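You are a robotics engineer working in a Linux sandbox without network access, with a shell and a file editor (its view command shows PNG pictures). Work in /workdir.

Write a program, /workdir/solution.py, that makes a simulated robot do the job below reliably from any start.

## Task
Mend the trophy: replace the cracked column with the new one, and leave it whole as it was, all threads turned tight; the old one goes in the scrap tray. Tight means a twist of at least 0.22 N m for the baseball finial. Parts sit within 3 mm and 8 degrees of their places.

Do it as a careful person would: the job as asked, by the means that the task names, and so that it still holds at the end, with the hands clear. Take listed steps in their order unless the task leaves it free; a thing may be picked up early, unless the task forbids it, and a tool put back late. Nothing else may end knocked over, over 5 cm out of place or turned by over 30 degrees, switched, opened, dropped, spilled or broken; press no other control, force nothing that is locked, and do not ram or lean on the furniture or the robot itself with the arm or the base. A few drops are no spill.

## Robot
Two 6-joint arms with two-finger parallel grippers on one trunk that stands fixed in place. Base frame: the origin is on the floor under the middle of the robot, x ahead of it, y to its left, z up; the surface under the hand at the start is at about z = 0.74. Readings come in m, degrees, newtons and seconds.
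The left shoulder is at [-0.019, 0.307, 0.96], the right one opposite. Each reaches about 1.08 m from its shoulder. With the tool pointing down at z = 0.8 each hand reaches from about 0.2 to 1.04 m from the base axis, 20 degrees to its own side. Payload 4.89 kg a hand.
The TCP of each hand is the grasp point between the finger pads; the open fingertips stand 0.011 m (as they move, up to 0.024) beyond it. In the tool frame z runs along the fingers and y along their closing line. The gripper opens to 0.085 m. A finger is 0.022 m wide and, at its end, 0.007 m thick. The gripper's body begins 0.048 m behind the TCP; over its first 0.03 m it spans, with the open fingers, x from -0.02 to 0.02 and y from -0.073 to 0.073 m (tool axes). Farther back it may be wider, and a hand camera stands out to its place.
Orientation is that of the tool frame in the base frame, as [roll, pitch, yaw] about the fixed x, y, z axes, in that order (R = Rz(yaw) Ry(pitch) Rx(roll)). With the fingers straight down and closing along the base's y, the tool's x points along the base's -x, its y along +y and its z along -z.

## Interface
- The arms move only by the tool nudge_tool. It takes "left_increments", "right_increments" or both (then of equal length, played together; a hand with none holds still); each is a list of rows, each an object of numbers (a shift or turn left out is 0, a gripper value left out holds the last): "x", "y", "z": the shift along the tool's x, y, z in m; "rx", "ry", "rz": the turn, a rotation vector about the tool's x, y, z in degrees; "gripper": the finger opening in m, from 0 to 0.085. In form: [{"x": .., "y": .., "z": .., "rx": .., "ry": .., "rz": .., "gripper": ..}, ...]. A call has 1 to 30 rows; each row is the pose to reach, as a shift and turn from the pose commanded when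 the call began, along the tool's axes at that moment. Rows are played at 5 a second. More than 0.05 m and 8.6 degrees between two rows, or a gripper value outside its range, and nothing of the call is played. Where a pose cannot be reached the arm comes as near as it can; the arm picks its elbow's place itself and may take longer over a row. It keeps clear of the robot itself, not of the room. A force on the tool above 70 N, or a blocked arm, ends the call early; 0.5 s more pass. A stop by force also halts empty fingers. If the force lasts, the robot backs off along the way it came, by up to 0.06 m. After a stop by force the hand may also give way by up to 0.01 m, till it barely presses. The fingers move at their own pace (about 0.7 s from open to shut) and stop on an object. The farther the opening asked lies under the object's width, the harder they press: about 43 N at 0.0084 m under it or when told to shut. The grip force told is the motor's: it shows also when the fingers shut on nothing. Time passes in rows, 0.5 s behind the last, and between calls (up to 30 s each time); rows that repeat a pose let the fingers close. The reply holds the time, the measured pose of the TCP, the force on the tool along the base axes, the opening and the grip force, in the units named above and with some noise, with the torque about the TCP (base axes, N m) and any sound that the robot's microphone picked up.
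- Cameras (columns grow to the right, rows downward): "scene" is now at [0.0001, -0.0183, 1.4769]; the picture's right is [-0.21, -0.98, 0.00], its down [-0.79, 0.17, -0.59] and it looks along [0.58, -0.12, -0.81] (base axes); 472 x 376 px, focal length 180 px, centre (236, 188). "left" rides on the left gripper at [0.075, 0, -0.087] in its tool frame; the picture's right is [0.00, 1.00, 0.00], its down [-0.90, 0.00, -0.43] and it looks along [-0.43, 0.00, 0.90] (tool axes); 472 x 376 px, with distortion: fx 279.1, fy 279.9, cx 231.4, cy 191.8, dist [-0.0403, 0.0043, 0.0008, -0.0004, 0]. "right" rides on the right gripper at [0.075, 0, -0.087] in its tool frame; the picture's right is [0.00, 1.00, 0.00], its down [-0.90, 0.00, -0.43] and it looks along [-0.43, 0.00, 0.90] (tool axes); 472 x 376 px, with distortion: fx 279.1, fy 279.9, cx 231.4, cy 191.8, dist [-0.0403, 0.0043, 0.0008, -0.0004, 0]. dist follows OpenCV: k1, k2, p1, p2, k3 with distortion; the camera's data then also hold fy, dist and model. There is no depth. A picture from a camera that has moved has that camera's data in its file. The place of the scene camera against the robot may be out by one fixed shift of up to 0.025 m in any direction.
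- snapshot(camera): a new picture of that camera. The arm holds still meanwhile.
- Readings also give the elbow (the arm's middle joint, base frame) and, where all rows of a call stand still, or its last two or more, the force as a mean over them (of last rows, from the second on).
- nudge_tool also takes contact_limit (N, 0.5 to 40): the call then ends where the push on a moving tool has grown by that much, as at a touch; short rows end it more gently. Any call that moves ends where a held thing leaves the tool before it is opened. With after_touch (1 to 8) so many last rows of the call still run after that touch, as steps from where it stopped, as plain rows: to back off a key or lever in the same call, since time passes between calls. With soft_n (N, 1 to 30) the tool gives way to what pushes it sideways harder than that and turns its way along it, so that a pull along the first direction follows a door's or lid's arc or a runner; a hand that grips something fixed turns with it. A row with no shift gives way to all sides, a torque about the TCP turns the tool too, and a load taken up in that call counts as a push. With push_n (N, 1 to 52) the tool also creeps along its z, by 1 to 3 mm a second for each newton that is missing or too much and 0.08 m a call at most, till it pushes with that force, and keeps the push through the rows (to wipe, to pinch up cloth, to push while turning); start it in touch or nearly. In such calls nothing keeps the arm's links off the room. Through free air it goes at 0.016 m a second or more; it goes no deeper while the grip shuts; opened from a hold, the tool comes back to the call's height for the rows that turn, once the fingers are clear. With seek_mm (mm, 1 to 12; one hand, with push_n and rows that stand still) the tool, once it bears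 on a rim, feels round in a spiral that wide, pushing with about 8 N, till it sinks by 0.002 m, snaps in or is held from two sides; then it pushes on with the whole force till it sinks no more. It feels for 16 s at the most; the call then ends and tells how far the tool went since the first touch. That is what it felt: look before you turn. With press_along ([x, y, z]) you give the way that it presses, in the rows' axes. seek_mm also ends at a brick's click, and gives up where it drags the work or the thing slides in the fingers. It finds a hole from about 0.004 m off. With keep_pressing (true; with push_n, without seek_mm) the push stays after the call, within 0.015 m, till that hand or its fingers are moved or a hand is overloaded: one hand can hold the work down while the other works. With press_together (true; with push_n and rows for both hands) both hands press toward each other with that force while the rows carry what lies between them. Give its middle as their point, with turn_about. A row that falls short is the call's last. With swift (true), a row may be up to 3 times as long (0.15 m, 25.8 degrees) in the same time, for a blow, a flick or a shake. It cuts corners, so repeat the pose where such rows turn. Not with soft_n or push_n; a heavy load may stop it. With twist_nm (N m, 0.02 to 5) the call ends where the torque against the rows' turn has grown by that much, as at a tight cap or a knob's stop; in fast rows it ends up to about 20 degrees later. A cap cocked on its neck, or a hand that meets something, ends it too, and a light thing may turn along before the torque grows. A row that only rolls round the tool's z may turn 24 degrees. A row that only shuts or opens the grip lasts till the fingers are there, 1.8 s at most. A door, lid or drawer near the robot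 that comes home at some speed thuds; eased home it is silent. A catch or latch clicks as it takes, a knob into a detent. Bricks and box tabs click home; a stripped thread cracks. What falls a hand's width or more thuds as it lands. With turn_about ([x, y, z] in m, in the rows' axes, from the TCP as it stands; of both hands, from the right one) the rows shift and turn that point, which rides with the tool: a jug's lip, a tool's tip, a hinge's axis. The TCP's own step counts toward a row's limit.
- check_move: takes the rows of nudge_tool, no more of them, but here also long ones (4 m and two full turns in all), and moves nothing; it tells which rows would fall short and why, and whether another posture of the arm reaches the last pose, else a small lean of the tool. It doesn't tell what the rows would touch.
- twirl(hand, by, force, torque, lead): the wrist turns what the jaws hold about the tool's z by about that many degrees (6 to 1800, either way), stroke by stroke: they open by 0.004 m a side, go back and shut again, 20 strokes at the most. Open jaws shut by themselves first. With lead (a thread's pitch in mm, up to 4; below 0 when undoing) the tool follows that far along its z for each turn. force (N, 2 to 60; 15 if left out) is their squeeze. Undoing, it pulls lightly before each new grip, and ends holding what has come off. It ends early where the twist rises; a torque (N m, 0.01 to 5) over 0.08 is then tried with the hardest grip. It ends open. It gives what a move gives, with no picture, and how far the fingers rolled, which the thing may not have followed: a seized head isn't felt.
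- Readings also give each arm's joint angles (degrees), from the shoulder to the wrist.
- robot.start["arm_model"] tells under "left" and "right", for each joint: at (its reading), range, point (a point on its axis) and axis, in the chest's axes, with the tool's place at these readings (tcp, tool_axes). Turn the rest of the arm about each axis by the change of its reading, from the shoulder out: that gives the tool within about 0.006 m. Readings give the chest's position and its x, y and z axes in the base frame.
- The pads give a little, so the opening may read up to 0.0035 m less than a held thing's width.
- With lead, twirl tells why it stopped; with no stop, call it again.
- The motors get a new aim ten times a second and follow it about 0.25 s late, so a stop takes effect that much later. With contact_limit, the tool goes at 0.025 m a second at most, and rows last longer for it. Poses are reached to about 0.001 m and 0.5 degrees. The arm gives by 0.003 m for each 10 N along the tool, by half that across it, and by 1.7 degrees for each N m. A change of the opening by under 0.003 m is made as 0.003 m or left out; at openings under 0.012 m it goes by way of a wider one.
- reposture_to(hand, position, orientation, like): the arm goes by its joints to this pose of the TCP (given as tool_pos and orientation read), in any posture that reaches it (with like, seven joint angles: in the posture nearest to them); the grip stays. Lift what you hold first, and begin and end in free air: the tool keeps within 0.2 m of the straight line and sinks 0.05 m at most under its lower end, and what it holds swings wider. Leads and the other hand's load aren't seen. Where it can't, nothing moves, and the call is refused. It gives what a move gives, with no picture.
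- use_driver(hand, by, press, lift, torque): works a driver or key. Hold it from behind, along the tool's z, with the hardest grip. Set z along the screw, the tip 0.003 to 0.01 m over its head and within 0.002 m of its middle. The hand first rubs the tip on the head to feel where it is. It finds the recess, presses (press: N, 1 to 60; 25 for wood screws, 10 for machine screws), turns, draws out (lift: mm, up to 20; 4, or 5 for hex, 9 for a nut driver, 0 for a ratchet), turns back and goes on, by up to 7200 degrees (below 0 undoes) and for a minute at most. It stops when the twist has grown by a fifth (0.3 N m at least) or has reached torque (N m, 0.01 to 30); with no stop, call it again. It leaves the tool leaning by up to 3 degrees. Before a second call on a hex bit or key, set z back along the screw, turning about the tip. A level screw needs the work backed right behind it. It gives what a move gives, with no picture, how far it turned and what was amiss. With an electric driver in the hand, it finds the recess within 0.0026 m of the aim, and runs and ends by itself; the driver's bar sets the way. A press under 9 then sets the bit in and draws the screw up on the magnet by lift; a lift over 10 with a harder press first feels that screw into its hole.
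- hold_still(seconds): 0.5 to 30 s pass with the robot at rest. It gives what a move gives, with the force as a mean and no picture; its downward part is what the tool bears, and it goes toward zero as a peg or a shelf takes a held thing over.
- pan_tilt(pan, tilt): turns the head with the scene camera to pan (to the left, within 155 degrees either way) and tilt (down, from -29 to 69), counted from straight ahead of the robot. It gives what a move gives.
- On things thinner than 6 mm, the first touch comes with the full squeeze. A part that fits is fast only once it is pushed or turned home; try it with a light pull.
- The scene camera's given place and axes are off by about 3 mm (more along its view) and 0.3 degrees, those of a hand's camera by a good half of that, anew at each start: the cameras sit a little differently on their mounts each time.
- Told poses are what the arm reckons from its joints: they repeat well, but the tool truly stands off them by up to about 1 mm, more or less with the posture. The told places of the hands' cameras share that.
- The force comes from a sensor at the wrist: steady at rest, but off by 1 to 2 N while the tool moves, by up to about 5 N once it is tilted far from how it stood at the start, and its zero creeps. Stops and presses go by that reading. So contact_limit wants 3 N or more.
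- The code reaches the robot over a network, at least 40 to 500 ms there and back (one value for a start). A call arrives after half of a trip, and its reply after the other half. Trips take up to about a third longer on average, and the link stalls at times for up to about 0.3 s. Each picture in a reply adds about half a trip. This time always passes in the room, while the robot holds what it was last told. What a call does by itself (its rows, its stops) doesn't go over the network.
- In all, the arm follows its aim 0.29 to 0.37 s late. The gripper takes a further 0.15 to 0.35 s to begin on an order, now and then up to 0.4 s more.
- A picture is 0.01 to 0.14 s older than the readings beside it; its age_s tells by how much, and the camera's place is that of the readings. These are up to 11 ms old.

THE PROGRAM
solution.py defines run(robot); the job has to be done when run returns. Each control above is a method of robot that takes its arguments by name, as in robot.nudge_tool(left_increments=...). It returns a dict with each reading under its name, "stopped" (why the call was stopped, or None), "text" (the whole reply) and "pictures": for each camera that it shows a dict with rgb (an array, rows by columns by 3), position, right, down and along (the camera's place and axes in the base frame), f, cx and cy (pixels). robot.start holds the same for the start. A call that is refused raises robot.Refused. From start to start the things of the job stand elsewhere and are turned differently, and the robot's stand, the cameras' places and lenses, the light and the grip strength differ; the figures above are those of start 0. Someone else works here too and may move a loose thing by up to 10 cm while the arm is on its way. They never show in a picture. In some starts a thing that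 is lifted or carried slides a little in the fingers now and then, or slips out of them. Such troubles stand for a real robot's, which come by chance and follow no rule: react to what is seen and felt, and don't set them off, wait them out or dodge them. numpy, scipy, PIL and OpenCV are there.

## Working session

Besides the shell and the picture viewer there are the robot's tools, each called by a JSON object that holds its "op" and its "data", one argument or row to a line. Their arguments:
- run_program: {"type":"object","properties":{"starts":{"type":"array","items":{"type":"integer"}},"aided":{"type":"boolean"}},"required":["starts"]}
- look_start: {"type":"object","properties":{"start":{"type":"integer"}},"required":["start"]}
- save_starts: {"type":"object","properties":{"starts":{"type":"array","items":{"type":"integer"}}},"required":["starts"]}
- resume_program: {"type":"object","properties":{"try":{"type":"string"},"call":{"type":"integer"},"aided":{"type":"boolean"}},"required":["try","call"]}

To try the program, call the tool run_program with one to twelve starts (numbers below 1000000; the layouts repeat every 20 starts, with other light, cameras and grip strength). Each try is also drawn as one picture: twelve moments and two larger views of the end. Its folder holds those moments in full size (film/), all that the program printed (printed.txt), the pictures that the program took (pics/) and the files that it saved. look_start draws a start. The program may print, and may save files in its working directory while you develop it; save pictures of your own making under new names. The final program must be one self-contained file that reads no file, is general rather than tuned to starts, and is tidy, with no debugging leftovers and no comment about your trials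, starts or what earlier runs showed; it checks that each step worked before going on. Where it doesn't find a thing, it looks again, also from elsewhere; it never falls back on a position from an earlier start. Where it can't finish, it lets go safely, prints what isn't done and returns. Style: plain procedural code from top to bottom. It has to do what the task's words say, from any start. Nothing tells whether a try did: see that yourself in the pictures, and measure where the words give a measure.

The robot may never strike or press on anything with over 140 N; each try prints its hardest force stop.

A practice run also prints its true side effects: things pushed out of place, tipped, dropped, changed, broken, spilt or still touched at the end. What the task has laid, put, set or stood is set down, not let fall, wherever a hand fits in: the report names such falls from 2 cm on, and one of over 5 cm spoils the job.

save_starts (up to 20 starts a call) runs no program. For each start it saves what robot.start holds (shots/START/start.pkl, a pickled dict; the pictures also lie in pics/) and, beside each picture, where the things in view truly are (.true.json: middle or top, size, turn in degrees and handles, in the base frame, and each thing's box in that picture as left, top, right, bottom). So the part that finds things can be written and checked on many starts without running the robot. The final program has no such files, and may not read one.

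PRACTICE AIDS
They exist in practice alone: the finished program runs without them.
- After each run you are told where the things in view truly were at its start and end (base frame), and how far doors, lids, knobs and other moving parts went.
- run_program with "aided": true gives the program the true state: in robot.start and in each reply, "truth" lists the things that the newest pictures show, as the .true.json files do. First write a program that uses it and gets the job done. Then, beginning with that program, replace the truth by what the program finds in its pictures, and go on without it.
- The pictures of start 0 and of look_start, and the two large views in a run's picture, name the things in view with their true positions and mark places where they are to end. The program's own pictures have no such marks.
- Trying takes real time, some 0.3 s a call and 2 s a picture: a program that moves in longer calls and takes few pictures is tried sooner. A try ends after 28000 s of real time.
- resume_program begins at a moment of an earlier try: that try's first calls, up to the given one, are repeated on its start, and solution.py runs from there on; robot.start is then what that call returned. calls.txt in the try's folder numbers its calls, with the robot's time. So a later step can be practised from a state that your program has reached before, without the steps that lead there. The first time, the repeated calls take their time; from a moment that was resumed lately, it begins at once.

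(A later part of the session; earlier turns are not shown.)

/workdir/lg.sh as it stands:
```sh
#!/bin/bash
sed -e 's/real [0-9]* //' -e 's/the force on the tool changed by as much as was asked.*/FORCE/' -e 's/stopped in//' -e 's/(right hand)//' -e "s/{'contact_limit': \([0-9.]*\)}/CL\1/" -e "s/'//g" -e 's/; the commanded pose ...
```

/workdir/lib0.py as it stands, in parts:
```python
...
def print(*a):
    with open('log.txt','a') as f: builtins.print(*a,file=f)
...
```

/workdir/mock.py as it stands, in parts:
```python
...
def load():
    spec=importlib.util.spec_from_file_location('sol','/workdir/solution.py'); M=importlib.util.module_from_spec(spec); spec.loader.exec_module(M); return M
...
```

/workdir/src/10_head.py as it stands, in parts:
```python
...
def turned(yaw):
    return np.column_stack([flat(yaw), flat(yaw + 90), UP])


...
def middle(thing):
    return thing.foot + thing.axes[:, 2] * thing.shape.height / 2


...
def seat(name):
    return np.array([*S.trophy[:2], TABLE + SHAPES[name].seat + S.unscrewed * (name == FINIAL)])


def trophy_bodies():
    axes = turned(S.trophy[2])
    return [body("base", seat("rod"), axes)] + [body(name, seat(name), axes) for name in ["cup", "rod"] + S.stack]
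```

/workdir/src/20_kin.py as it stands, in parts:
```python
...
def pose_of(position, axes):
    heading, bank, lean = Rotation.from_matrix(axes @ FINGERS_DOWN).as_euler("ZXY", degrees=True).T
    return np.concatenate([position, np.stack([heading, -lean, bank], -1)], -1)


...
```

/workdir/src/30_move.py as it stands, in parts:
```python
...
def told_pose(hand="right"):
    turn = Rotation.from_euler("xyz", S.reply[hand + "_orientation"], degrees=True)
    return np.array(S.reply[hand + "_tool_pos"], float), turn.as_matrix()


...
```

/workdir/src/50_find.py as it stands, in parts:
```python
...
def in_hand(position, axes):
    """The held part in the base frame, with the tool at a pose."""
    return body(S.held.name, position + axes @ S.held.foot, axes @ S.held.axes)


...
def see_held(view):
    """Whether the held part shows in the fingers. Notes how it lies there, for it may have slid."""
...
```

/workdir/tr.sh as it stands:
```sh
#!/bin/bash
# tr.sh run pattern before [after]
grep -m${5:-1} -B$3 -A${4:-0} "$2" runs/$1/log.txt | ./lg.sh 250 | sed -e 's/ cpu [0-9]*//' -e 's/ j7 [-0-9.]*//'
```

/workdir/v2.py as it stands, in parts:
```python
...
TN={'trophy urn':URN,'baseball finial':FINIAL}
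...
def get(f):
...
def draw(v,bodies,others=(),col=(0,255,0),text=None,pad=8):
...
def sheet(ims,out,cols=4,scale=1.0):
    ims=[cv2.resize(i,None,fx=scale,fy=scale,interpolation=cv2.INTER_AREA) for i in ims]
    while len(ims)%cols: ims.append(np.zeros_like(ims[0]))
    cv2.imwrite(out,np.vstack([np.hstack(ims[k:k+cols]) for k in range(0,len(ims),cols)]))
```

```bash
cd /workdir && for d in runs/014_start*; do echo $d; grep -E "^calibrate" $d/log.txt | tail -1 | cut -c1-160;  grep -E "finial set" $d/log.txt | tr '\n' ' '; echo; done; python3 - <<'E'
import pickle,glob
f=sorted(glob.glob('runs/014_start33/088*.pkl'))[0]
p,T,st=pickle.load(open(f,'rb'))
for t in T: print(t)
print(st['trophy'], st['held'].foot, st['held'].axes)
E
```

```text
runs/014_start20
calibrate [0.5, -0.2, -66.8] 0.769599974155426 [-0.8753, 2.0224, -2.0469, -2.731, 1.7677, 0.2241]
finial set 0.0089 
runs/014_start21
calibrate [0.3, -0.1, 58.7] 0.7444000244140625 [-0.4, -0.2, 0.7, -3.1, -0.2, -0.5]
finial set 0.0069 
runs/014_start29
calibrate [0.5, -0.1, 67.8] 0.7814000248908997 [0.2085, -0.6892, 0.3238, -2.8959, -0.5991, 0.5679]
finial set 0.0102 
runs/014_start31
calibrate [0.4, -0.2, -14.7] 0.7727000117301941 [-0.3848, 1.0626, 2.5667, -2.2143, 0.6457, -0.2895]
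finial set 0.0095 
runs/014_start32
calibrate [0.4, -0.2, -85.6] 0.7752000093460083 [2.5, 0.2, -2.0, -4.6, -0.8, -0.5]
finial set 0.0115 finial set 0.009 
runs/014_start33
calibrate [0.4, -0.2, 48.3] 0.7982000112533569 [-0.8518, -1.9013, 0.7343, -2.3355, 1.5997, -0.4582]
finial set 0.0117 finial set 0.012 finial set 0.0118 finial set 0.0118 finial set 0.0125 finial set 0.0124 finial set 0.0119 finial set 0.0116 
runs/014_start34
calibrate [0.5, -0.3, 45.6] 0.7978000044822693 [-0.5, -0.5, -0.4, -3.4, 1.7, 0.3]
finial set 0.0078 
runs/014_start35
calibrate [0.6, -0.2, 70.0] 0.7822999954223633 [0.2281, -0.9113, -0.8854, -0.5298, 1.1512, 0.3307]
finial set 0.0066 
runs/014_start36
calibrate [0.5, -0.2, 65.2] 0.7822999954223633 [-0.9177, 2.248, 1.7037, -2.4714, -0.2406, -0.5522]
finial set 0.0084 
runs/014_start37
calibrate [0.6, -0.2, 52.6] 0.7990999817848206 [0.4571, -0.2152, 1.7502, -2.5929, 0.6148, 0.1783]
finial set 0.0087 
runs/014_start38
calibrate [0.6, -0.2, -75.6] 0.7321000099182129 [0.937, -0.7051, -1.5265, -0.9733, 2.6427, 0.4814]
finial set 0.0076 
runs/014_start39
calibrate [0.5, -0.2, -85.3] 0.766700029373169 [0.9557, 2.2047, 0.4447, -1.0169, 1.5183, -0.1114]
finial set 0.0083 
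{'name': 'trophy base', 'centre': [0.399, -0.188, 0.849], 'size': [0.13, 0.09, 0.219], 'yaw': -131.0, 'tilt': 0, 'foot_top_z': [0.74, 0.959]}
{'name': 'new column', 'centre': [0.399, -0.188, 0.812], 'size': [0.042, 0.042, 0.07], 'yaw': 89.0, 'tilt': 0, 'foot_top_z': [0.777, 0.847]}
{'name': 'marble disc', 'centre': [0.4, -0.188, 0.866], 'size': [0.058, 0.058, 0.014], 'yaw': -127.0, 'tilt': 0, 'foot_top_z': [0.859, 0.873]}
{'name': 'cup riser', 'centre': [0.399, -0.188, 0.886], 'size': [0.04, 0.04, 0.026], 'yaw': -139.0, 'tilt': 0, 'foot_top_z': [0.873, 0.899]}
{'name': 'trophy urn', 'centre': [0.399, -0.188, 0.923], 'size': [0.091, 0.057, 0.048], 'yaw': -130.0, 'tilt': 0, 'foot_top_z': [0.899, 0.947]}
{'name': 'baseball finial', 'centre': [0.399, -0.186, 0.998], 'size': [0.035, 0.035, 0.048], 'yaw': 132.0, 'tilt': 2, 'foot_top_z': [0.973, 1.023]}
{'name': 'cracked column', 'centre': [0.413, 0.191, 0.779], 'size': [0.042, 0.042, 0.07], 'yaw': -62.0, 'tilt': 0, 'foot_top_z': [0.744, 0.814]}
{'name': 'scrap', 'top': [0.41, 0.19, 0.744], 'size': [0.134, 0.164], 'yaw': -90.0}
{'name': 'trophy leaflet', 'centre': [0.661, -0.268, 0.873], 'size': [0.42, 0.193, 0.265], 'yaw': -76.0, 'tilt': 0, 'foot_top_z': [0.74, 1.005]}
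[ 0.39943041 -0.18727495 48.78998714] [7.19363477e-05 1.15803134e-03 3.43728529e-02] [[ 0.49919276 -0.86606912  0.02703464]
 [-0.86623477 -0.49956086 -0.00873357]
 [ 0.02106933 -0.01905861 -0.99959634]]
```

```bash
cd /workdir && ./tr.sh 014_start33 "TROUBLE the new column does not go" 22 2;  ./tr.sh 014_start20 "passed its limit" 14 8
```

```text
LOOK 042_fetch.take_up_right_new-column
see_held new column [0.1673, 1.5908, -0.5624] [-0.0828, -0.2574, 0.0575] 0.9107999801635742
route 11 0
  play 406.2 bring_over_rod.travel 11 {x: -0.216, y: -0.0045, z: -0.1106, rx: 5.7927, ry: 0.2926, rz: 8.1592}  | [0.3699, -0.2271, 1.0549] [90.1, 34.6, 0.0] F [1.2, -1.1, -0.5] T [0.11, 0.17, 0.05] w 0.04 err [0.0, -0.2, 0.3] 
      = new column [0.37, -0.217, 1.03] y-163.0 t0
LOOK 043_bring_over_rod.check_trophy_right_new-column
see_trophy [0.5625, -0.0022] 48.9 0.7613999843597412 1.767
see_held new column [0.0594, -0.1036, -0.11] [0.0674, -0.0701, -0.0467] 0.8967000246047974
route 3 0
  play 408.8 bring_over_rod.travel 3 {x: -0.0133, y: -0.0305, z: 0.0338, rx: -0.0385, ry: 0.013, rz: 0.0753}  | [0.3999, -0.1964, 1.0344] [90.1, 34.6, -0.1] F [0.8, -1.5, -0.3] T [0.13, 0.1, 0.01] w 0.04 err [-0.5, 0.4, -0.1] 
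      = new column [0.4, -0.187, 1.01] y-163.0 t0
  play 409.8 trim.shift_by 1 {x: 0.0002, y: -0.0005, z: -0.0003}  | [0.4011, -0.1975, 1.0343] [90.1, 34.6, 0.0] F [1.3, -1.6, -0.3] T [0.13, 0.17, 0.06] w 0.04 err [0.4, -0.5, -0.3] 
      = new column [0.401, -0.188, 1.01] y-163.0 t0
LOOK 044_put_on.bring_over_rod_right_new-column
      = new column [0.401, -0.188, 1.009] y-163.0 t0
see_held new column [-0.0036, 0.0217, 0.0368] [-0.0255, 0.0881, 0.0178] 0.880299985408783
  play 412.8 feel.shift_by 7 {x: 0.0159, z: 0.023} CL5 | [0.4005, -0.1973, 1.0156] [90.2, 34.6, 0.0] F [1.4, -1.8, -1.2] T [0.23, 0.18, 0.06] w 0.04 err [-0.2, -0.3, 0.0] STOP  row 7 : FORCE
      = new column [0.401, -0.188, 0.991] y-163.0 t0
  play 414.0 feel.shift_by 3 {x: 0.0053, z: 0.0077} CL5 | [0.4004, -0.1977, 1.015] [90.1, 34.6, 0.0] F [1.6, -2.0, -1.1] T [0.26, 0.2, 0.07] w 0.04 err [-0.3, -0.7, 0.0] STOP  row 3 : FORCE
      = new column [0.4, -0.188, 0.99] y-163.0 t0
TROUBLE the new column does not go onto the rod
STEP regroup new column
  play 415.9 feel.shift_by 5 {x: -0.0111, z: -0.0161} CL15 | [0.4011, -0.1974, 1.0343] [90.1, 34.6, 0.0] F [1.0, -1.9, 0.0] T [0.17, 0.13, 0.02] w 0.04 err [0.7, 0.3, -0.2] 
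STEP clear_away finial
route 30 0
  play 40.6 lower_over_finial.travel 30 {x: -0.2408, y: 0.2157, z: -0.0885, rx: -30.1992, ry: 1.8129, rz: -170.5717, gripper: 0.06}  | [0.5013, -0.1796, 1.0302] [-146.9, 0.1, -0.3] F [-0.5, 0.1, -0.1] T [-0.02, -0.08, 0.01] w 0.0605 err [-0.
LOOK 008_lower_over_finial.check_trophy_right_none
see_trophy [-0.0067, -0.0062] -66.7 0.7563999891281128 1.3411
  play 42.1 trim.shift_by 1 {x: 0.0003, y: 0.0006}  | [0.5022, -0.1808, 1.0303] [-146.8, -0.0, -0.3] F [-0.2, 0.1, -0.9] T [0.0, -0.04, 0.02] w 0.0605 err [-0.1, -0.7, 0.2] 
  play 45.5 feel.shift_by 13 {x: 0.0003, y: -0.0008, z: 0.0483} CL6 | [0.5019, -0.1798, 0.9818] [-146.8, -0.0, -0.3] F [-0.1, -0.2, 0.0] T [0.04, -0.01, 0.02] w 0.0605 err [-0.1, -0.6, 0.0] 
  play 46.9 grip_finial.open_to 1 {gripper: 0.042}  | [0.5019, -0.1798, 0.9819] [-146.8, -0.0, -0.3] F [-0.06, -0.29, -0.15] T [0.07, 0.01, 0.02] w 0.0425 err [-0.1, -0.6, 0.1] 
  play 47.9 trim.shift_by 1 {y: 0.0001, z: 0.0089}  | [0.502, -0.1799, 0.9732] [-146.8, 0.1, -0.3] F [0.5, -0.2, 0.0] T [0.05, 0.07, 0.02] w 0.0425 err [0.0, -0.6, 0.3] 
  play 50.1 grip_finial.shift_by 7 {z: 0.012} CL8 | [0.5027, -0.1799, 0.9627] [-146.8, -0.0, -0.1] F [0.3, -0.5, 4.3] T [-0.06, 0.02, 0.01] w 0.0425 err [0.7, -0.6, 1.8] 
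  play 52.4 grip_finial.close_to 2 {gripper: 0.0231}  | [0.5025, -0.1799, 0.9663] [-146.8, -0.2, -0.0] F [0.62, -0.62, 9.8] T [0.02, 0.04, 0.13] w 0.0335 err [0.5, -0.6, 5.4] 
  play 53.6 clear_away.unscrew 2 {z: 0.003}  | [0.5026, -0.1799, 0.9663] [-146.9, -0.2, 0.1] F [-0.5, -1.3, 18.9] T [-0.04, 0.12, 0.1] w 0.0335 err [0.6, -0.6, 8.4] 
  play 54.6 twists.roll_by 1 {rz: -8.0}  | [0.5026, -0.1799, 0.9663] [-139.2, -0.2, 0.0] F [-1.4, -0.4, 18.2] T [-0.17, -0.08, -0.06] w 0.0335 err [0.6, -0.6, 8.4] 
      = finial [0.502, -0.18, 0.971] y-60.0 t0
  play 55.9 twists.roll_by 1 {rz: -8.0}  | [0.5016, -0.18, 0.9669] [-131.3, 0.3, -0.6] F [-4.7, -1.2, 3.6] T [0.05, 0.3, 0.07] w 0.034 err [0.0, 0.0, 0.0] STOP  row 1 : the force on the tool passed its limit at 70 N (the readings are from af
      | stops so far: 1, the hardest at 70 N
      = base [0.501, -0.18, 0.85] y-68.0 t1; column ring [0.501, -0.18, 0.854] y-68.0 t1; disc [0.501, -0.18, 0.866] y-68.0 t1; riser [0.501, -0.179, 0.886] y-68.0 t1; urn [0.502, -0.179, 0.923] y-68.0 t1; finial [0.503, -0.179, 0.972] y-52.0 t1; cra
  play 56.9 twists.roll_by 1 {rz: -8.0}  | [0.5018, -0.18, 0.967] [-124.0, -0.1, -0.6] F [-3.2, -0.8, 3.6] T [0.15, 0.31, -0.11] w 0.0335 err [0.2, 0.0, 0.1] 
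      | stops so far: 1, the hardest at 70 N
      = column ring [0.501, -0.18, 0.854] y-67.0 t1; disc [0.501, -0.18, 0.866] y-67.0 t1; riser [0.501, -0.18, 0.886] y-67.0 t1; urn [0.502, -0.179, 0.923] y-65.0 t1; finial [0.503, -0.179, 0.972] y-45.0 t1
  play 57.9 twists.roll_by 1 {rz: -8.0}  | [0.5019, -0.1801, 0.9671] [-115.6, -0.3, -0.6] F [-4.1, -0.4, 3.4] T [0.04, 0.22, -0.09] w 0.0335 err [0.3, -0.1, 0.2] 
      | stops so far: 1, the hardest at 70 N
```

```bash
cd /workdir && cat > h1.py <<'E'
import pickle,glob,sys,numpy as np
from types import SimpleNamespace
for d in sorted(glob.glob('runs/014_start*')):
    out=[]
    for f in sorted(glob.glob(d+'/*bring_over_rod_right*.pkl')):
        p,T,st=pickle.load(open(f,'rb')); h=st['held']
        m=h.foot+h.axes[:,2]*h.shape.height/2
        out.append('%s %+.1f'%(h.name.split()[-1][:4],m[1]*1000))
    print(d[-7:],np.round(st['mounting']*1000,1),' '.join(out[:9]))
E
python3 h1.py
```

```text
start20 [-0.9  2.  -2.  -2.7  1.8  0.2] colu +0.1 ring -0.1 disc +0.2 rise +0.0 urn +0.1 fini +0.1 fini +0.0 fini -0.0 fini +0.0
start21 [-0.4 -0.2  0.7 -3.1 -0.2 -0.5] colu -0.7 ring -0.7 disc -0.7 rise -0.7 urn -0.6 fini -0.7 fini -0.7 fini -0.7 fini -0.6
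start29 [ 0.2 -0.7  0.3 -2.9 -0.6  0.6] colu -0.2 ring -0.2 disc -0.1 rise -0.1 urn -0.1 fini -0.2
start31 [-0.4  1.1  2.6 -2.2  0.6 -0.3] colu -0.8 ring -0.7 disc -0.7 rise -0.7 urn -0.7 fini -0.7
start32 [ 2.5  0.2 -2.  -4.6 -0.8 -0.5] colu -0.1 ring -0.2 disc -0.3 disc -0.3 disc -0.2 rise -0.3 urn -0.5 fini -0.2 fini -0.4
start33 [-0.9 -1.9  0.7 -2.3  1.6 -0.5] colu +1.0 colu +1.0 ring +1.1 disc +1.0 rise +1.0 urn +1.1 fini +0.9 fini +0.9 fini +0.9
start34 [-0.5 -0.5 -0.4 -3.4  1.7  0.3] colu +0.6 ring +0.7 disc +0.7 rise +0.8 urn +0.7 fini +0.7
start35 [ 0.2 -0.9 -0.9 -0.5  1.2  0.3] colu +0.0 ring +0.0 disc +0.0 rise +0.0 urn +0.1 fini +0.0
start36 [-0.9  2.2  1.7 -2.5 -0.2 -0.6] colu -0.1 ring -0.1 disc -0.0 rise -0.1 urn -0.0 fini -0.1
start37 [ 0.5 -0.2  1.8 -2.6  0.6  0.2] colu +0.6 ring +0.7 disc +0.7 rise +0.6 urn -0.3 fini +0.6
start38 [ 0.9 -0.7 -1.5 -1.   2.6  0.5] colu +0.4 ring +0.2 disc +0.3 rise +0.2 urn +0.3 fini +0.2
start39 [ 1.   2.2  0.4 -1.   1.5 -0.1] colu -0.3 ring -0.3 disc -0.3 rise -0.3 urn -0.4 fini -0.4
```

```bash
cd /workdir && cat > h2.py <<'E'
from v2 import *
ims=[]
for f in sorted(glob.glob('runs/014_start33/08[678]*.pkl')):
    v=get(f); see_held(v); th=in_hand(*v.tool)
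    ims.append(draw(v,[th],pad=40))
    if '086' not in f: ims.append(draw(v,trophy_bodies(),[th]))
    else: ims.append(cv2.resize(v.rgb[...,::-1].astype(np.uint8),(460,460)))
sheet(ims,'my/h2.png',cols=3)
E
python3 h2.py
```

```text
(no output)
```

View /workdir/my/h2.png

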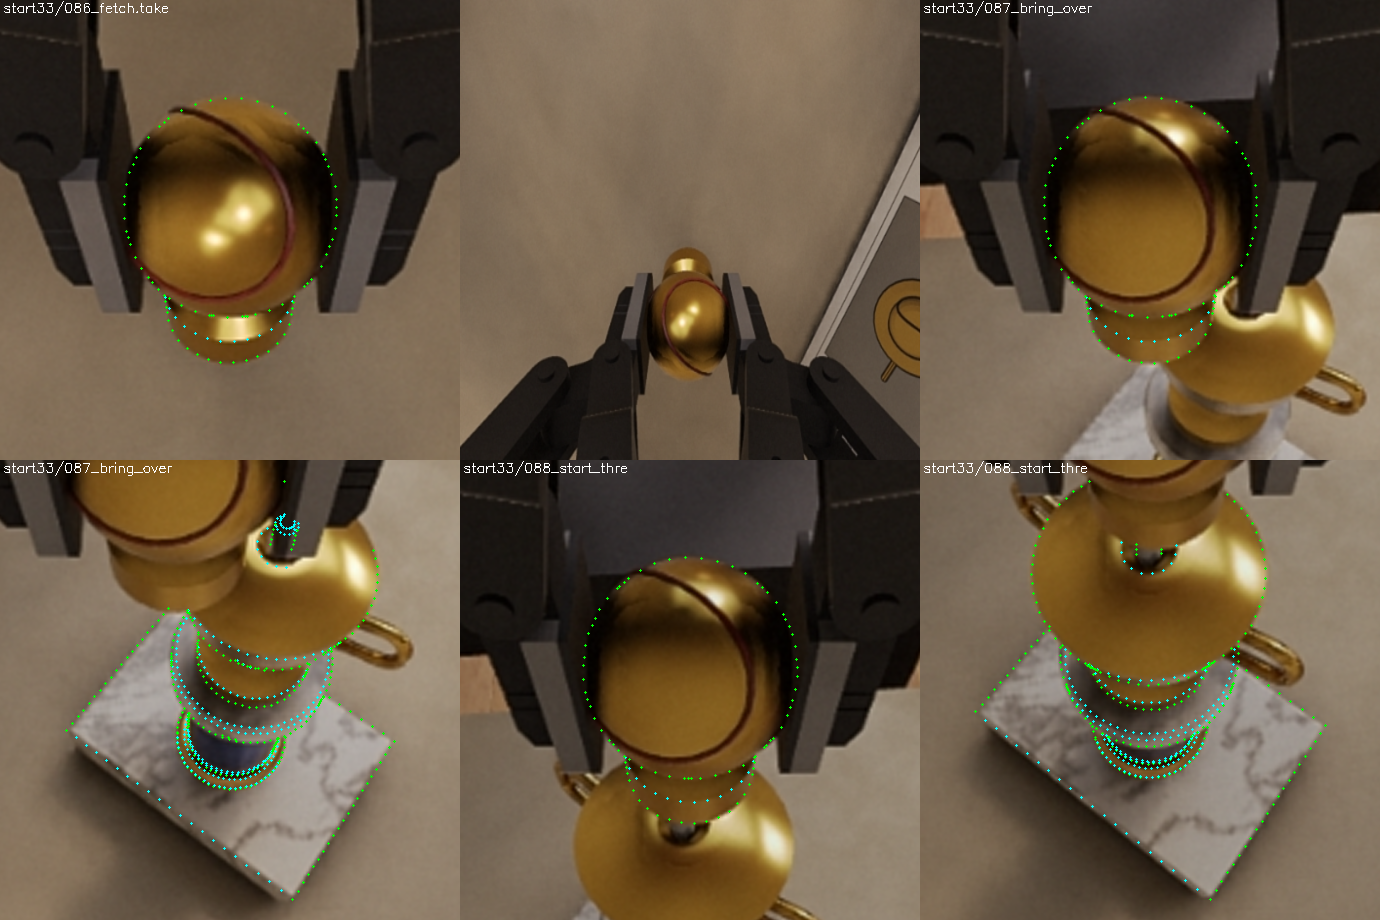

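```bash
cd /workdir && cat > h3.py <<'E'
from v2 import *
for d in sorted(glob.glob('runs/014_start*')):
    print(d[-7:])
    for f in sorted(glob.glob(d+'/*[nd].bring_over_rod_right*.pkl')):
        p,T,st=pickle.load(open(f,'rb')); vars(S).update(st); h=st['held']
        T={TN.get(t['name'],t['name']):t for t in T}
        pos,ax=told_pose(); th=in_hand(pos,ax); hd=pose_of(pos,ax)[3]; R=turned(hd)
        if h.name not in T or 'trophy base' not in T: continue
        m=h.foot+h.axes[:,2]*h.shape.height/2
        c=np.array(T[h.name]['centre']); b=np.array(T['trophy base']['centre'])
        print('   %-12s head %4.0f  heldy %+.1f | part true-est (ahead,left,z) %s | rod true-est %s | aim err %s tilt %s'%(h.name,hd,m[1]*1000,((c-middle(th))@R*1000).round(1),((b-seat('rod'))@R*1000)[:2].round(1),((c-b)@R*1000)[:2].round(1),T[h.name]['tilt']))
E
python3 h3.py
```

```text
start20
   new column   head   30  heldy +0.1 | part true-est (ahead,left,z) [ 0.8 -0.7 -0.3] | rod true-est [ 0.9 -0.7] | aim err [0. 0.] tilt 0
   column ring  head   40  heldy -0.1 | part true-est (ahead,left,z) [ 0.5 -0.3 -0.2] | rod true-est [ 0.5 -0.6] | aim err [0. 0.] tilt 0
   marble disc  head   10  heldy +0.2 | part true-est (ahead,left,z) [ 0.8  0.1 -0.5] | rod true-est [ 1.  -0.3] | aim err [-0.8  1.2] tilt 0
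   cup riser    head  -40  heldy +0.0 | part true-est (ahead,left,z) [ 0.9 -0.3 -0.2] | rod true-est [0.9 0. ] | aim err [0. 0.] tilt 0
   urn          head  123  heldy +0.1 | part true-est (ahead,left,z) [ 1.  -0.2 -0.8] | rod true-est [-0.8 -0.1] | aim err [ 2.2 -0.2] tilt 0
   finial       head  173  heldy +0.1 | part true-est (ahead,left,z) [-1.1 -0.2  1. ] | rod true-est [-0.8  0.6] | aim err [ 0.1 -1. ] tilt 3
   finial       head  173  heldy +0.0 | part true-est (ahead,left,z) [ 1.  -0.  -1.3] | rod true-est [-0.8  0.6] | aim err [ 2.1 -0.8] tilt 0
   finial       head  173  heldy -0.0 | part true-est (ahead,left,z) [-1.4 -0.1  0.7] | rod true-est [-0.8  0.6] | aim err [-0.9 -1.1] tilt 4
   finial       head  173  heldy +0.0 | part true-est (ahead,left,z) [ 1.  -0.1 -1.1] | rod true-est [-0.7  0.6] | aim err [ 2.1 -0.7] tilt 1
start21
   new column   head  110  heldy -0.7 | part true-est (ahead,left,z) [0.1 1.1 0.5] | rod true-est [ 0.6 -0.2] | aim err [-0.6  1.3] tilt 0
   column ring  head   90  heldy -0.7 | part true-est (ahead,left,z) [ 0.3  1.  -0.5] | rod true-est [0.4 0.2] | aim err [0. 1.] tilt 1
   marble disc  head   90  heldy -0.7 | part true-est (ahead,left,z) [-0.1  1.3  0.2] | rod true-est [0.3 0.2] | aim err [0. 1.] tilt 0
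   cup riser    head   90  heldy -0.7 | part true-est (ahead,left,z) [0.2 0.7 0.3] | rod true-est [ 0.2 -0.2] | aim err [-0.  1.] tilt 1
   urn          head   64  heldy -0.6 | part true-est (ahead,left,z) [ 0.1  0.8 -0.3] | rod true-est [0.3 0.1] | aim err [-0.4  0.9] tilt 0
   finial       head -168  heldy -0.7 | part true-est (ahead,left,z) [-0.8  0.3  1. ] | rod true-est [-0.9  0.3] | aim err [0. 0.] tilt 3
   finial       head -167  heldy -0.7 | part true-est (ahead,left,z) [ 1.4  1.3 -1.7] | rod true-est [-0.9  0.3] | aim err [2.4 1.5] tilt 1
   finial       head -168  heldy -0.7 | part true-est (ahead,left,z) [-1.   0.7  1.7] | rod true-est [-0.9  0.3] | aim err [0. 0.] tilt 4
   finial       head -168  heldy -0.6 | part true-est (ahead,left,z) [-0.1  0.7  0.7] | rod true-est [-0.5  0.2] | aim err [0. 0.] tilt 2
start29
   new column   head    0  heldy -0.2 | part true-est (ahead,left,z) [ 0.4 -0.2 -0.5] | rod true-est [-0.1 -0. ] | aim err [0. 0.] tilt 0
   column ring  head   40  heldy -0.2 | part true-est (ahead,left,z) [-0.2 -0.3  0.7] | rod true-est [ 0.4 -0.1] | aim err [0. 0.] tilt 0
   marble disc  head   10  heldy -0.1 | part true-est (ahead,left,z) [-0.3 -0.2  0.2] | rod true-est [ 0.6 -0.2] | aim err [-1.   0.2] tilt 0
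   cup riser    head   20  heldy -0.1 | part true-est (ahead,left,z) [-0.3 -0.9 -0.1] | rod true-est [ 0.3 -0.1] | aim err [-0.3 -0.9] tilt 0
   urn          head   71  heldy -0.1 | part true-est (ahead,left,z) [ 0.2 -0.4 -1. ] | rod true-est [ 0.2 -0.4] | aim err [0. 0.] tilt 1
   finial       head -180  heldy -0.2 | part true-est (ahead,left,z) [ 1.3  1.  -1.8] | rod true-est [-1.  -0.3] | aim err [2. 1.] tilt 1
start31
   new column   head  100  heldy -0.8 | part true-est (ahead,left,z) [ 1.2  1.1 -0.2] | rod true-est [ 1.  -1.2] | aim err [-0.6  2.1] tilt 0
   column ring  head  -80  heldy -0.7 | part true-est (ahead,left,z) [ 0.6  0.8 -0.8] | rod true-est [-0.8  0.1] | aim err [1.2 0.8] tilt 0
   marble disc  head  -20  heldy -0.7 | part true-est (ahead,left,z) [1.1 0.7 0.3] | rod true-est [0.9 1. ] | aim err [0. 0.] tilt 0
   cup riser    head  -10  heldy -0.7 | part true-est (ahead,left,z) [ 1.2  0.6 -0.1] | rod true-est [1.1 0.8] | aim err [0. 0.] tilt 0
   urn          head  -11  heldy -0.7 | part true-est (ahead,left,z) [ 1.3  1.1 -1. ] | rod true-est [0.8 0.9] | aim err [-0.2  1. ] tilt 0
   finial       head  176  heldy -0.7 | part true-est (ahead,left,z) [ 1.   0.7 -1.2] | rod true-est [-1. -1.] | aim err [1.9 2.1] tilt 1
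start32
   new column   head   80  heldy -0.1 | part true-est (ahead,left,z) [ 0.4 -0.2  0.4] | rod true-est [ 1.1 -1.3] | aim err [-1.2  0.8] tilt 0
   column ring  head   20  heldy -0.2 | part true-est (ahead,left,z) [1.  0.4 0.3] | rod true-est [ 2.1 -0.3] | aim err [-0.9  0.3] tilt 0
   marble disc  head   20  heldy -0.3 | part true-est (ahead,left,z) [0.  0.9 0.6] | rod true-est [ 1.8 -0.5] | aim err [-2.5  2. ] tilt 1
   marble disc  head   80  heldy -0.3 | part true-est (ahead,left,z) [0.4 0.4 0.5] | rod true-est [ 0.7 -1.6] | aim err [-0.3  2. ] tilt 0
   marble disc  head  140  heldy -0.2 | part true-est (ahead,left,z) [ 0.7 -0.1  0.3] | rod true-est [-1.3 -0.8] | aim err [2.2 0.5] tilt 0
   cup riser    head  -40  heldy -0.3 | part true-est (ahead,left,z) [-0.1  0.2  0.7] | rod true-est [1.7 1. ] | aim err [-2.2 -0.5] tilt 0
   urn          head  102  heldy -0.5 | part true-est (ahead,left,z) [ 1.1 -0.  -0.7] | rod true-est [-0.1 -1.5] | aim err [1.4 1.8] tilt 0
   finial       head  177  heldy -0.2 | part true-est (ahead,left,z) [ 1.9  0.1 -1.2] | rod true-est [-1.  -0.8] | aim err [2.9 1.1] tilt 1
   finial       head  177  heldy -0.4 | part true-est (ahead,left,z) [-0.7  0.4  1.3] | rod true-est [-1.3  0.1] | aim err [1. 1.] tilt 2
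   finial       head  177  heldy -0.2 | part true-est (ahead,left,z) [ 1.3  0.6 -1.3] | rod true-est [-1.3  0.1] | aim err [2.  0.1] tilt 1
start33
   new column   head   90  heldy +1.0 | part true-est (ahead,left,z) [ 0.1 -0.9 -0.8] | rod true-est [-0.7  0.4] | aim err [-0. -2.] tilt 0
   new column   head  -20  heldy +1.0 | part true-est (ahead,left,z) [ 0.1 -1.   0.3] | rod true-est [ 0.2 -0.6] | aim err [0. 0.] tilt 0
   column ring  head  -10  heldy +1.1 | part true-est (ahead,left,z) [ 0.6 -0.7  0. ] | rod true-est [-0.2 -0.9] | aim err [1.  0.2] tilt 0
   marble disc  head    0  heldy +1.0 | part true-est (ahead,left,z) [-0.8 -0.5  0.1] | rod true-est [-0.6 -0.8] | aim err [0. 0.] tilt 0
   cup riser    head    0  heldy +1.0 | part true-est (ahead,left,z) [-0.9 -1.2  0.1] | rod true-est [-0.9 -0.4] | aim err [-0. -1.] tilt 0
   urn          head -130  heldy +1.1 | part true-est (ahead,left,z) [-0.2 -0.5 -0.5] | rod true-est [ 1.  -0.2] | aim err [-0.8 -0.6] tilt 1
   finial       head  176  heldy +0.9 | part true-est (ahead,left,z) [ 0.7 -1.2 -1.3] | rod true-est [0.4 0.8] | aim err [ 0.2 -2. ] tilt 2
   finial       head  176  heldy +0.9 | part true-est (ahead,left,z) [ 0.9 -1.  -1.4] | rod true-est [0.5 0.6] | aim err [ 0.1 -2. ] tilt 2
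   finial       head  175  heldy +0.9 | part true-est (ahead,left,z) [ 0.9 -1.3 -2. ] | rod true-est [0.6 0.7] | aim err [ 0.2 -2. ] tilt 2
   finial       head  175  heldy +0.7 | part true-est (ahead,left,z) [ 0.1 -1.1 -1.2] | rod true-est [0.7 0.6] | aim err [-0.8 -2.1] tilt 1
   finial       head  175  heldy +0.7 | part true-est (ahead,left,z) [ 1.1 -0.5 -1.8] | rod true-est [0.5 0.8] | aim err [ 0.2 -2. ] tilt 3
   finial       head  175  heldy +0.9 | part true-est (ahead,left,z) [ 0.8 -0.7 -2. ] | rod true-est [0.3 1. ] | aim err [ 0.2 -2. ] tilt 3
   finial       head  175  heldy +0.7 | part true-est (ahead,left,z) [ 0.9 -1.1 -1.7] | rod true-est [0.4 0.9] | aim err [ 0.2 -2. ] tilt 2
   finial       head  176  heldy +1.0 | part true-est (ahead,left,z) [ 0.7 -1.3 -1. ] | rod true-est [0.4 1.1] | aim err [ 0.2 -2. ] tilt 2
start34
   new column   head  -20  heldy +0.6 | part true-est (ahead,left,z) [ 0.6 -0.4 -0.3] | rod true-est [0.7 0.4] | aim err [ 0.3 -0.9] tilt 0
   column ring  head   10  heldy +0.7 | part true-est (ahead,left,z) [ 0.3 -0.6 -0.1] | rod true-est [ 1.5 -0.4] | aim err [-1.2 -0.8] tilt 180
   marble disc  head   10  heldy +0.7 | part true-est (ahead,left,z) [-0.  -0.3 -0.2] | rod true-est [ 1.1 -0.2] | aim err [-1.   0.2] tilt 0
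   cup riser    head   10  heldy +0.8 | part true-est (ahead,left,z) [-0.2  0.1  0.1] | rod true-est [ 1.5 -0.5] | aim err [-1.8  1.3] tilt 0
   urn          head -132  heldy +0.7 | part true-est (ahead,left,z) [-0.5 -1.  -0.7] | rod true-est [-0.5  0.9] | aim err [-0.8 -2.1] tilt 0
   finial       head  164  heldy +0.7 | part true-est (ahead,left,z) [-1.2 -1.   1.2] | rod true-est [-1.7 -0.1] | aim err [ 0.3 -1. ] tilt 3
start35
   new column   head   -0  heldy +0.0 | part true-est (ahead,left,z) [ 0.1 -0.4  0.2] | rod true-est [ 0.2 -0.5] | aim err [0. 0.] tilt 1
   column ring  head  -70  heldy +0.0 | part true-est (ahead,left,z) [0.7 0.1 0. ] | rod true-est [0.7 0. ] | aim err [0. 0.] tilt 0
   marble disc  head   20  heldy +0.0 | part true-est (ahead,left,z) [-1.1 -0.5  0.3] | rod true-est [ 0.1 -0.5] | aim err [-0.9  0.3] tilt 1
   cup riser    head   20  heldy +0.0 | part true-est (ahead,left,z) [-0.1 -0.8  0.9] | rod true-est [ 0.4 -0.7] | aim err [-0.3 -0.9] tilt 0
   urn          head   70  heldy +0.1 | part true-est (ahead,left,z) [0.3 0.2 0.2] | rod true-est [-0.2 -0.8] | aim err [0.6 1.3] tilt 0
   finial       head  172  heldy +0.0 | part true-est (ahead,left,z) [-1.3  0.3  1.8] | rod true-est [-0.2  0.2] | aim err [-1.1  0.8] tilt 3
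start36
   new column   head   -0  heldy -0.1 | part true-est (ahead,left,z) [ 0.4  0.2 -1.1] | rod true-est [0.8 0.7] | aim err [0. 0.] tilt 0
   column ring  head    0  heldy -0.1 | part true-est (ahead,left,z) [ 0.5 -0.4 -1.2] | rod true-est [0.5 0.7] | aim err [-0. -1.] tilt 0
   marble disc  head    0  heldy -0.0 | part true-est (ahead,left,z) [-0.2  0.  -0.4] | rod true-est [0.6 0.9] | aim err [-1. -1.] tilt 180
   cup riser    head   20  heldy -0.1 | part true-est (ahead,left,z) [ 0.  -0.4 -0.8] | rod true-est [1.1 0.6] | aim err [-0.7 -1.9] tilt 0
   urn          head   65  heldy -0.0 | part true-est (ahead,left,z) [-0.  -0.9 -0.6] | rod true-est [1.5 0.4] | aim err [-1.8 -0.8] tilt 0
   finial       head  167  heldy -0.1 | part true-est (ahead,left,z) [-1.9  0.2  0.2] | rod true-est [-0.3 -1.2] | aim err [-2.4  1.5] tilt 3
start37
   new column   head    0  heldy +0.6 | part true-est (ahead,left,z) [-0.3 -0.7  0.2] | rod true-est [-0.2 -0.2] | aim err [0. 0.] tilt 0
   column ring  head    0  heldy +0.7 | part true-est (ahead,left,z) [-0.8 -0.2 -0.4] | rod true-est [-0.6 -0.6] | aim err [0. 1.] tilt 0
   marble disc  head   10  heldy +0.7 | part true-est (ahead,left,z) [-0.7 -0.7  0. ] | rod true-est [-0.4 -0.5] | aim err [0. 0.] tilt 0
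   cup riser    head -120  heldy +0.6 | part true-est (ahead,left,z) [-0.6 -0.5 -0.7] | rod true-est [ 0.9 -0.8] | aim err [-2.2 -0.1] tilt 0
   urn          head   49  heldy -0.3 | part true-est (ahead,left,z) [-0.7 -0.6 -0.6] | rod true-est [-0.9 -0. ] | aim err [ 0.7 -0.8] tilt 0
   finial       head  169  heldy +0.6 | part true-est (ahead,left,z) [ 0.8 -1.4 -1.2] | rod true-est [0.9 0.6] | aim err [ 0.4 -2. ] tilt 1
start38
   new column   head   10  heldy +0.4 | part true-est (ahead,left,z) [-0.2 -0.1 -0.1] | rod true-est [-0.3 -0.3] | aim err [0.2 1. ] tilt 0
   column ring  head   40  heldy +0.2 | part true-est (ahead,left,z) [-0.1  0.6 -0.6] | rod true-est [-0.5 -0.2] | aim err [0.6 0.8] tilt 0
   marble disc  head   10  heldy +0.3 | part true-est (ahead,left,z) [-1.  -0.  -0.2] | rod true-est [-0.4 -0.4] | aim err [-1.   0.2] tilt 1
   cup riser    head    0  heldy +0.2 | part true-est (ahead,left,z) [-0.2  0.4 -0.2] | rod true-est [-0.5 -0.7] | aim err [0. 1.] tilt 0
   urn          head  -76  heldy +0.3 | part true-est (ahead,left,z) [ 1.  -0.4 -0.3] | rod true-est [ 0.3 -0.3] | aim err [ 1.  -0.2] tilt 1
   finial       head  169  heldy +0.2 | part true-est (ahead,left,z) [-1.   0.4  1.1] | rod true-est [0.7 0.1] | aim err [-2.2  0.6] tilt 4
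start39
   new column   head  -50  heldy -0.3 | part true-est (ahead,left,z) [ 0.1  0.7 -0.5] | rod true-est [0.1 0.5] | aim err [0. 0.] tilt 0
   column ring  head  -50  heldy -0.3 | part true-est (ahead,left,z) [ 0.7 -0.  -0.1] | rod true-est [-0.4  0.7] | aim err [1.4 0.1] tilt 0
   marble disc  head   10  heldy -0.3 | part true-est (ahead,left,z) [ 0.8  0.3 -0.3] | rod true-est [0.5 0.5] | aim err [0. 0.] tilt 0
   cup riser    head   10  heldy -0.3 | part true-est (ahead,left,z) [ 0.3 -0.4 -0.2] | rod true-est [0.6 0.5] | aim err [0. 0.] tilt 0
   urn          head  -83  heldy -0.4 | part true-est (ahead,left,z) [-0.1  0.6 -0.1] | rod true-est [-0.5  0.8] | aim err [0.1 1. ] tilt 0
   finial       head  166  heldy -0.4 | part true-est (ahead,left,z) [-1.3  0.6  0.8] | rod true-est [-0.3 -0.9] | aim err [-1.4  1.7] tilt 3
```

```bash
cd /workdir && grep -rhoE "the hardest at [0-9]+ N" runs/*/log.txt runs/*/printed.txt 2>/dev/null | sort | uniq -c; grep -rlE "passed its limit" runs/*/log.txt runs/*/printed.txt 2>/dev/null; ./tr.sh 014_start38 "passed its limit" 7 14; cat runs/014_start20/printed.txt | tail; ls runs/014_start20 | grep -v pkl
```

```text
    685 the hardest at 70 N
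runs/011_start21/log.txt
runs/011_start29/log.txt
runs/014_start20/log.txt
runs/014_start38/log.txt
runs/011_start21/printed.txt
runs/011_start29/printed.txt
  play 51.3 trim.shift_by 1 {y: -0.0002, z: 0.0091}  | [0.5605, -0.2083, 0.9729] [-151.5, 0.3, -0.1] F [0.2, 0.3, 0.6] T [-0.04, 0.01, 0.0] w 0.0425 err [0.2, -0.3, -0.1] 
  play 53.6 grip_finial.shift_by 7 {z: 0.012} CL8 | [0.5605, -0.2083, 0.9629] [-151.5, 0.3, 0.0] F [-0.3, -0.2, 5.2] T [0.0, 0.15, 0.0] w 0.0429 err [0.2, -0.3, 1.9] 
  play 55.8 grip_finial.close_to 2 {gripper: 0.0231}  | [0.5611, -0.2079, 0.9665] [-151.0, -0.1, -0.0] F [-1.49, -0.69, 10.79] T [0.07, 0.11, 0.08] w 0.0337 err [0.8, 0.1, 5.5] 
      = finial [0.56, -0.208, 0.971] y-75.0 t0
  play 57.1 clear_away.unscrew 2 {z: 0.003}  | [0.5611, -0.2079, 0.9665] [-151.1, -0.1, 0.0] F [-0.6, -1.7, 18.6] T [0.07, 0.2, 0.05] w 0.0337 err [0.8, 0.1, 8.5] 
  play 58.2 twists.roll_by 1 {rz: -8.0}  | [0.5611, -0.2078, 0.9664] [-143.5, -0.4, 0.0] F [-2.6, -2.3, 19.6] T [0.23, -0.02, -0.12] w 0.0337 err [0.8, 0.2, 8.4] 
      = finial [0.56, -0.208, 0.971] y-68.0 t0
  play 59.7 twists.roll_by 1 {rz: -8.0}  | [0.561, -0.2077, 0.9668] [-135.6, -0.1, 0.1] F [0.0, -0.3, 1.8] T [0.04, 0.1, 0.01] w 0.0337 err [0.0, 0.0, 0.0] STOP  row 1 : the force on the tool passed its limit at 70 N (the readings are from a
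      | stops so far: 1, the hardest at 70 N
      = base [0.56, -0.208, 0.849] y-75.0 t0; column ring [0.56, -0.208, 0.853] y-75.0 t0; disc [0.56, -0.208, 0.866] y-75.0 t0; riser [0.56, -0.208, 0.886] y-75.0 t0; urn [0.56, -0.209, 0.923] y-75.0 t0; finial [0.56, -0.208, 0.971] y-60.0 t0; crack
  play 60.8 twists.roll_by 1 {rz: -8.0}  | [0.561, -0.2077, 0.9669] [-127.9, -0.1, 0.1] F [0.0, 0.2, 0.9] T [0.05, 0.05, -0.13] w 0.0337 err [0.0, 0.0, 0.1] 
      | stops so far: 1, the hardest at 70 N
      = urn [0.56, -0.209, 0.923] y-71.0 t0; finial [0.56, -0.208, 0.971] y-52.0 t0
  play 61.9 twists.roll_by 1 {rz: -8.0}  | [0.5609, -0.2076, 0.967] [-120.0, -0.1, 0.1] F [0.2, 0.4, -0.1] T [0.03, 0.01, -0.09] w 0.0337 err [-0.1, 0.1, 0.2] 
      | stops so far: 1, the hardest at 70 N
      = urn [0.56, -0.208, 0.923] y-69.0 t0; finial [0.56, -0.208, 0.971] y-44.0 t0
  play 63.0 unscrew.let_go_finial 1 {}  | [0.5609, -0.2076, 0.967] [-120.0, -0.1, 0.1] F [0.01, 0.12, 0.05] T [0.07, 0.04, -0.06] w 0.0337 err [-0.1, 0.1, 0.2] 
      | stops so far: 1, the hardest at 70 N
  play 64.5 let_go_finial.open_to 1 {gripper: 0.048}  | [0.5609, -0.2076, 0.967] [-120.0, -0.1, 0.1] F [0.15, -0.09, -0.11] T [0.02, -0.02, -0.01] w 0.0484 err [-0.1, 0.1, 0.2] 
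      | stops so far: 1, the hardest at 70 N
  play 65.8 trim.shift_by 2 {x: -0.0007, z: -0.015}  | [0.5608, -0.2084, 0.9814] [-120.0, -0.1, 0.1] F [0.7, 0.2, -0.2] T [0.0, 0.08, -0.02] w 0.0484 err [0.3, -0.2, -0.6] 
Mishap: the column ring slipped out of the fingers.
Mishap: the finial does not stay put in the fingers.
The trophy is mended, and the cracked column is in the scrap tray.
calls.txt
film
film.png
log.txt
pics
printed.txt
solution.py
```

```bash
cd /workdir && for d in runs/014_start*; do echo $d; grep -m8 "twists.roll_by" $d/log.txt | sed -E 's/.*F (\[[^]]*\]) T (\[[^]]*\]) w ([0-9.]*).*/\1 \2/' | head -7 | tr '\n' ';' ; echo; grep torques $d/log.txt | tail -2; done
```

```text
runs/014_start20
[-1.4, -0.4, 18.2] [-0.17, -0.08, -0.06];[-4.7, -1.2, 3.6] [0.05, 0.3, 0.07];[-3.2, -0.8, 3.6] [0.15, 0.31, -0.11];[-4.1, -0.4, 3.4] [0.04, 0.22, -0.09];[-4.9, 2.4, 9.9] [-0.02, 0.05, -0.06];[-5.3, 2.4, 9.0] [-0.08, -0.01, -0.04];[-5.1, 1.4, 9.1] [0.07, 0.04, -0.04];
torques []
torques [0.47, 0.58, 0.46, 0.22, 0.51]
runs/014_start21
[-2.3, -2.8, 23.0] [-0.06, -0.11, -0.26];[-0.2, -2.0, 21.9] [0.0, -0.05, -0.1];[-1.3, -2.5, 22.6] [-0.08, -0.08, -0.16];[-1.6, -2.4, 22.3] [-0.03, -0.08, -0.17];[2.0, -2.9, 10.2] [-0.11, 0.06, -0.06];[1.9, -3.5, 12.9] [-0.09, 0.11, -0.06];[2.2, -4.2, 12.8] [-0.03, 0.16, -0.04];
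torques []
torques [0.42, 0.39, 0.53, 0.66, 0.56]
runs/014_start29
[-0.7, -2.2, 18.6] [0.02, 0.04, -0.2];[-1.3, -2.3, 18.5] [-0.01, -0.1, -0.35];[-0.6, -3.7, 19.0] [0.25, 0.08, -0.13];[-0.3, -3.1, 19.1] [0.2, 0.12, -0.13];[1.1, -5.3, 9.9] [0.15, -0.02, -0.08];[1.4, -4.3, 9.5] [0.0, 0.0, -0.05];[3.1, -1.1, 8.7] [-0.03, 0.06, -0.06];
torques []
torques [0.23, 0.36, 0.46, 0.39, 0.38]
runs/014_start31
[-2.9, -3.5, 21.7] [0.08, -0.12, -0.07];[-3.0, -3.7, 21.9] [0.01, -0.06, -0.1];[-2.9, -3.5, 19.8] [0.08, -0.08, -0.13];[-2.1, -2.7, 19.3] [-0.07, -0.13, -0.12];[1.1, -2.3, 9.0] [0.0, 0.05, -0.05];[1.1, -2.0, 9.1] [-0.01, 0.02, -0.07];[2.7, -4.0, 8.3] [0.16, -0.03, -0.05];
torques []
torques [0.42, 0.4, 0.34, 0.41, 0.49]
runs/014_start32
[-0.7, -2.7, 20.5] [0.02, 0.1, -0.17];[-0.9, -2.6, 19.9] [0.05, -0.01, -0.13];[-0.1, -2.7, 19.9] [0.09, 0.21, -0.12];[-1.6, -2.9, 20.1] [0.1, -0.07, -0.14];[3.4, -0.6, 10.2] [-0.12, 0.17, -0.05];[3.0, -0.4, 9.6] [-0.13, 0.1, -0.05];[3.8, -0.9, 10.0] [-0.14, 0.22, -0.03];
torques []
torques [0.34, 0.34, 0.44, 0.44, 0.4]
runs/014_start33
[-1.1, 1.2, 22.3] [0.09, 0.29, -0.17];[-2.2, 1.7, 22.3] [-0.01, 0.14, -0.16];[-4.3, 2.8, 23.6] [-0.25, 0.23, -0.13];[-5.1, 1.5, 23.4] [0.06, 0.15, -0.14];[-5.8, -0.3, 10.6] [-0.06, 0.04, -0.06];[-4.4, -0.7, 10.7] [0.01, 0.25, -0.04];[-5.9, 0.1, 10.9] [-0.09, 0.02, -0.03];
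runs/014_start34
[-2.1, -1.9, 21.4] [0.0, -0.08, -0.47];[-2.1, -2.5, 21.4] [0.08, -0.06, -0.3];[-2.2, -2.6, 20.8] [0.13, -0.1, -0.15];[-2.3, -2.2, 21.3] [0.01, -0.13, -0.14];[2.1, -2.6, 9.5] [0.05, 0.06, -0.08];[2.1, -2.9, 11.8] [0.07, 0.1, -0.08];[3.4, -1.8, 11.7] [-0.04, 0.04, -0.06];
torques []
torques [0.38, 0.41, 0.23, 0.44, 0.41]
runs/014_start35
[-1.2, 1.4, 19.1] [-0.06, -0.03, -0.12];[-4.3, 1.2, 19.4] [-0.02, -0.01, -0.05];[-3.8, 1.1, 19.6] [-0.04, 0.08, -0.12];[-3.3, 1.2, 20.1] [-0.03, 0.15, -0.13];[-1.4, -0.1, 8.7] [0.04, 0.17, -0.02];[-1.7, -0.2, 8.6] [0.0, 0.13, -0.01];[-1.5, 0.0, 8.4] [0.01, 0.13, -0.04];
torques []
torques [0.43, 0.46, 0.52, 0.34, 0.34]
runs/014_start36
[-0.8, 2.5, 17.8] [-0.1, 0.01, -0.08];[-4.4, 2.5, 18.5] [-0.2, -0.16, -0.16];[-4.9, 2.3, 18.8] [-0.01, -0.1, -0.11];[-4.9, 2.2, 19.6] [-0.05, -0.08, -0.12];[-4.6, -1.3, 8.7] [0.02, -0.08, -0.04];[-3.1, 0.2, 8.5] [-0.05, 0.05, -0.03];[-4.1, 0.4, 8.6] [-0.06, 0.03, -0.02];
torques []
torques [0.35, 0.28, 0.41, 0.48, 0.38]
runs/014_start37
[-4.2, -0.9, 18.7] [0.01, -0.05, -0.29];[-4.9, -0.8, 19.1] [-0.02, -0.1, -0.19];[-5.2, -1.5, 21.4] [0.08, -0.05, -0.13];[-4.5, -0.8, 21.1] [0.02, 0.08, -0.12];[-1.6, 0.1, 9.2] [-0.07, 0.09, -0.07];[-1.9, -0.4, 9.4] [0.01, 0.05, -0.07];[-2.0, -0.6, 12.3] [0.04, 0.13, -0.07];
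torques [0.22, 0.3, 0.43, 0.19, 0.29]
torques [0.45, 0.3, 0.33, 0.37, 0.36]
runs/014_start38
[-2.6, -2.3, 19.6] [0.23, -0.02, -0.12];[0.0, -0.3, 1.8] [0.04, 0.1, 0.01];[0.0, 0.2, 0.9] [0.05, 0.05, -0.13];[0.2, 0.4, -0.1] [0.03, 0.01, -0.09];[-2.1, -0.2, 9.4] [0.02, 0.09, -0.05];[-1.7, -0.5, 9.1] [0.06, 0.14, -0.05];[-1.9, 0.3, 8.9] [-0.07, 0.11, -0.02];
torques []
torques [0.35, 0.45, 0.42, 0.28, 0.54]
runs/014_start39
[-3.3, 1.3, 19.2] [0.14, -0.04, -0.3];[-3.3, 1.1, 19.4] [0.27, 0.06, -0.23];[-4.1, 1.4, 22.2] [0.21, 0.09, -0.13];[-4.0, 1.0, 21.8] [0.25, 0.1, -0.12];[-2.1, -1.5, 12.5] [0.0, 0.01, -0.04];[1.3, -2.5, 11.5] [0.02, 0.07, -0.06];[1.9, -1.7, 10.9] [-0.02, 0.06, -0.04];
torques []
torques [0.22, 0.34, 0.46, 0.5, 0.36]
```

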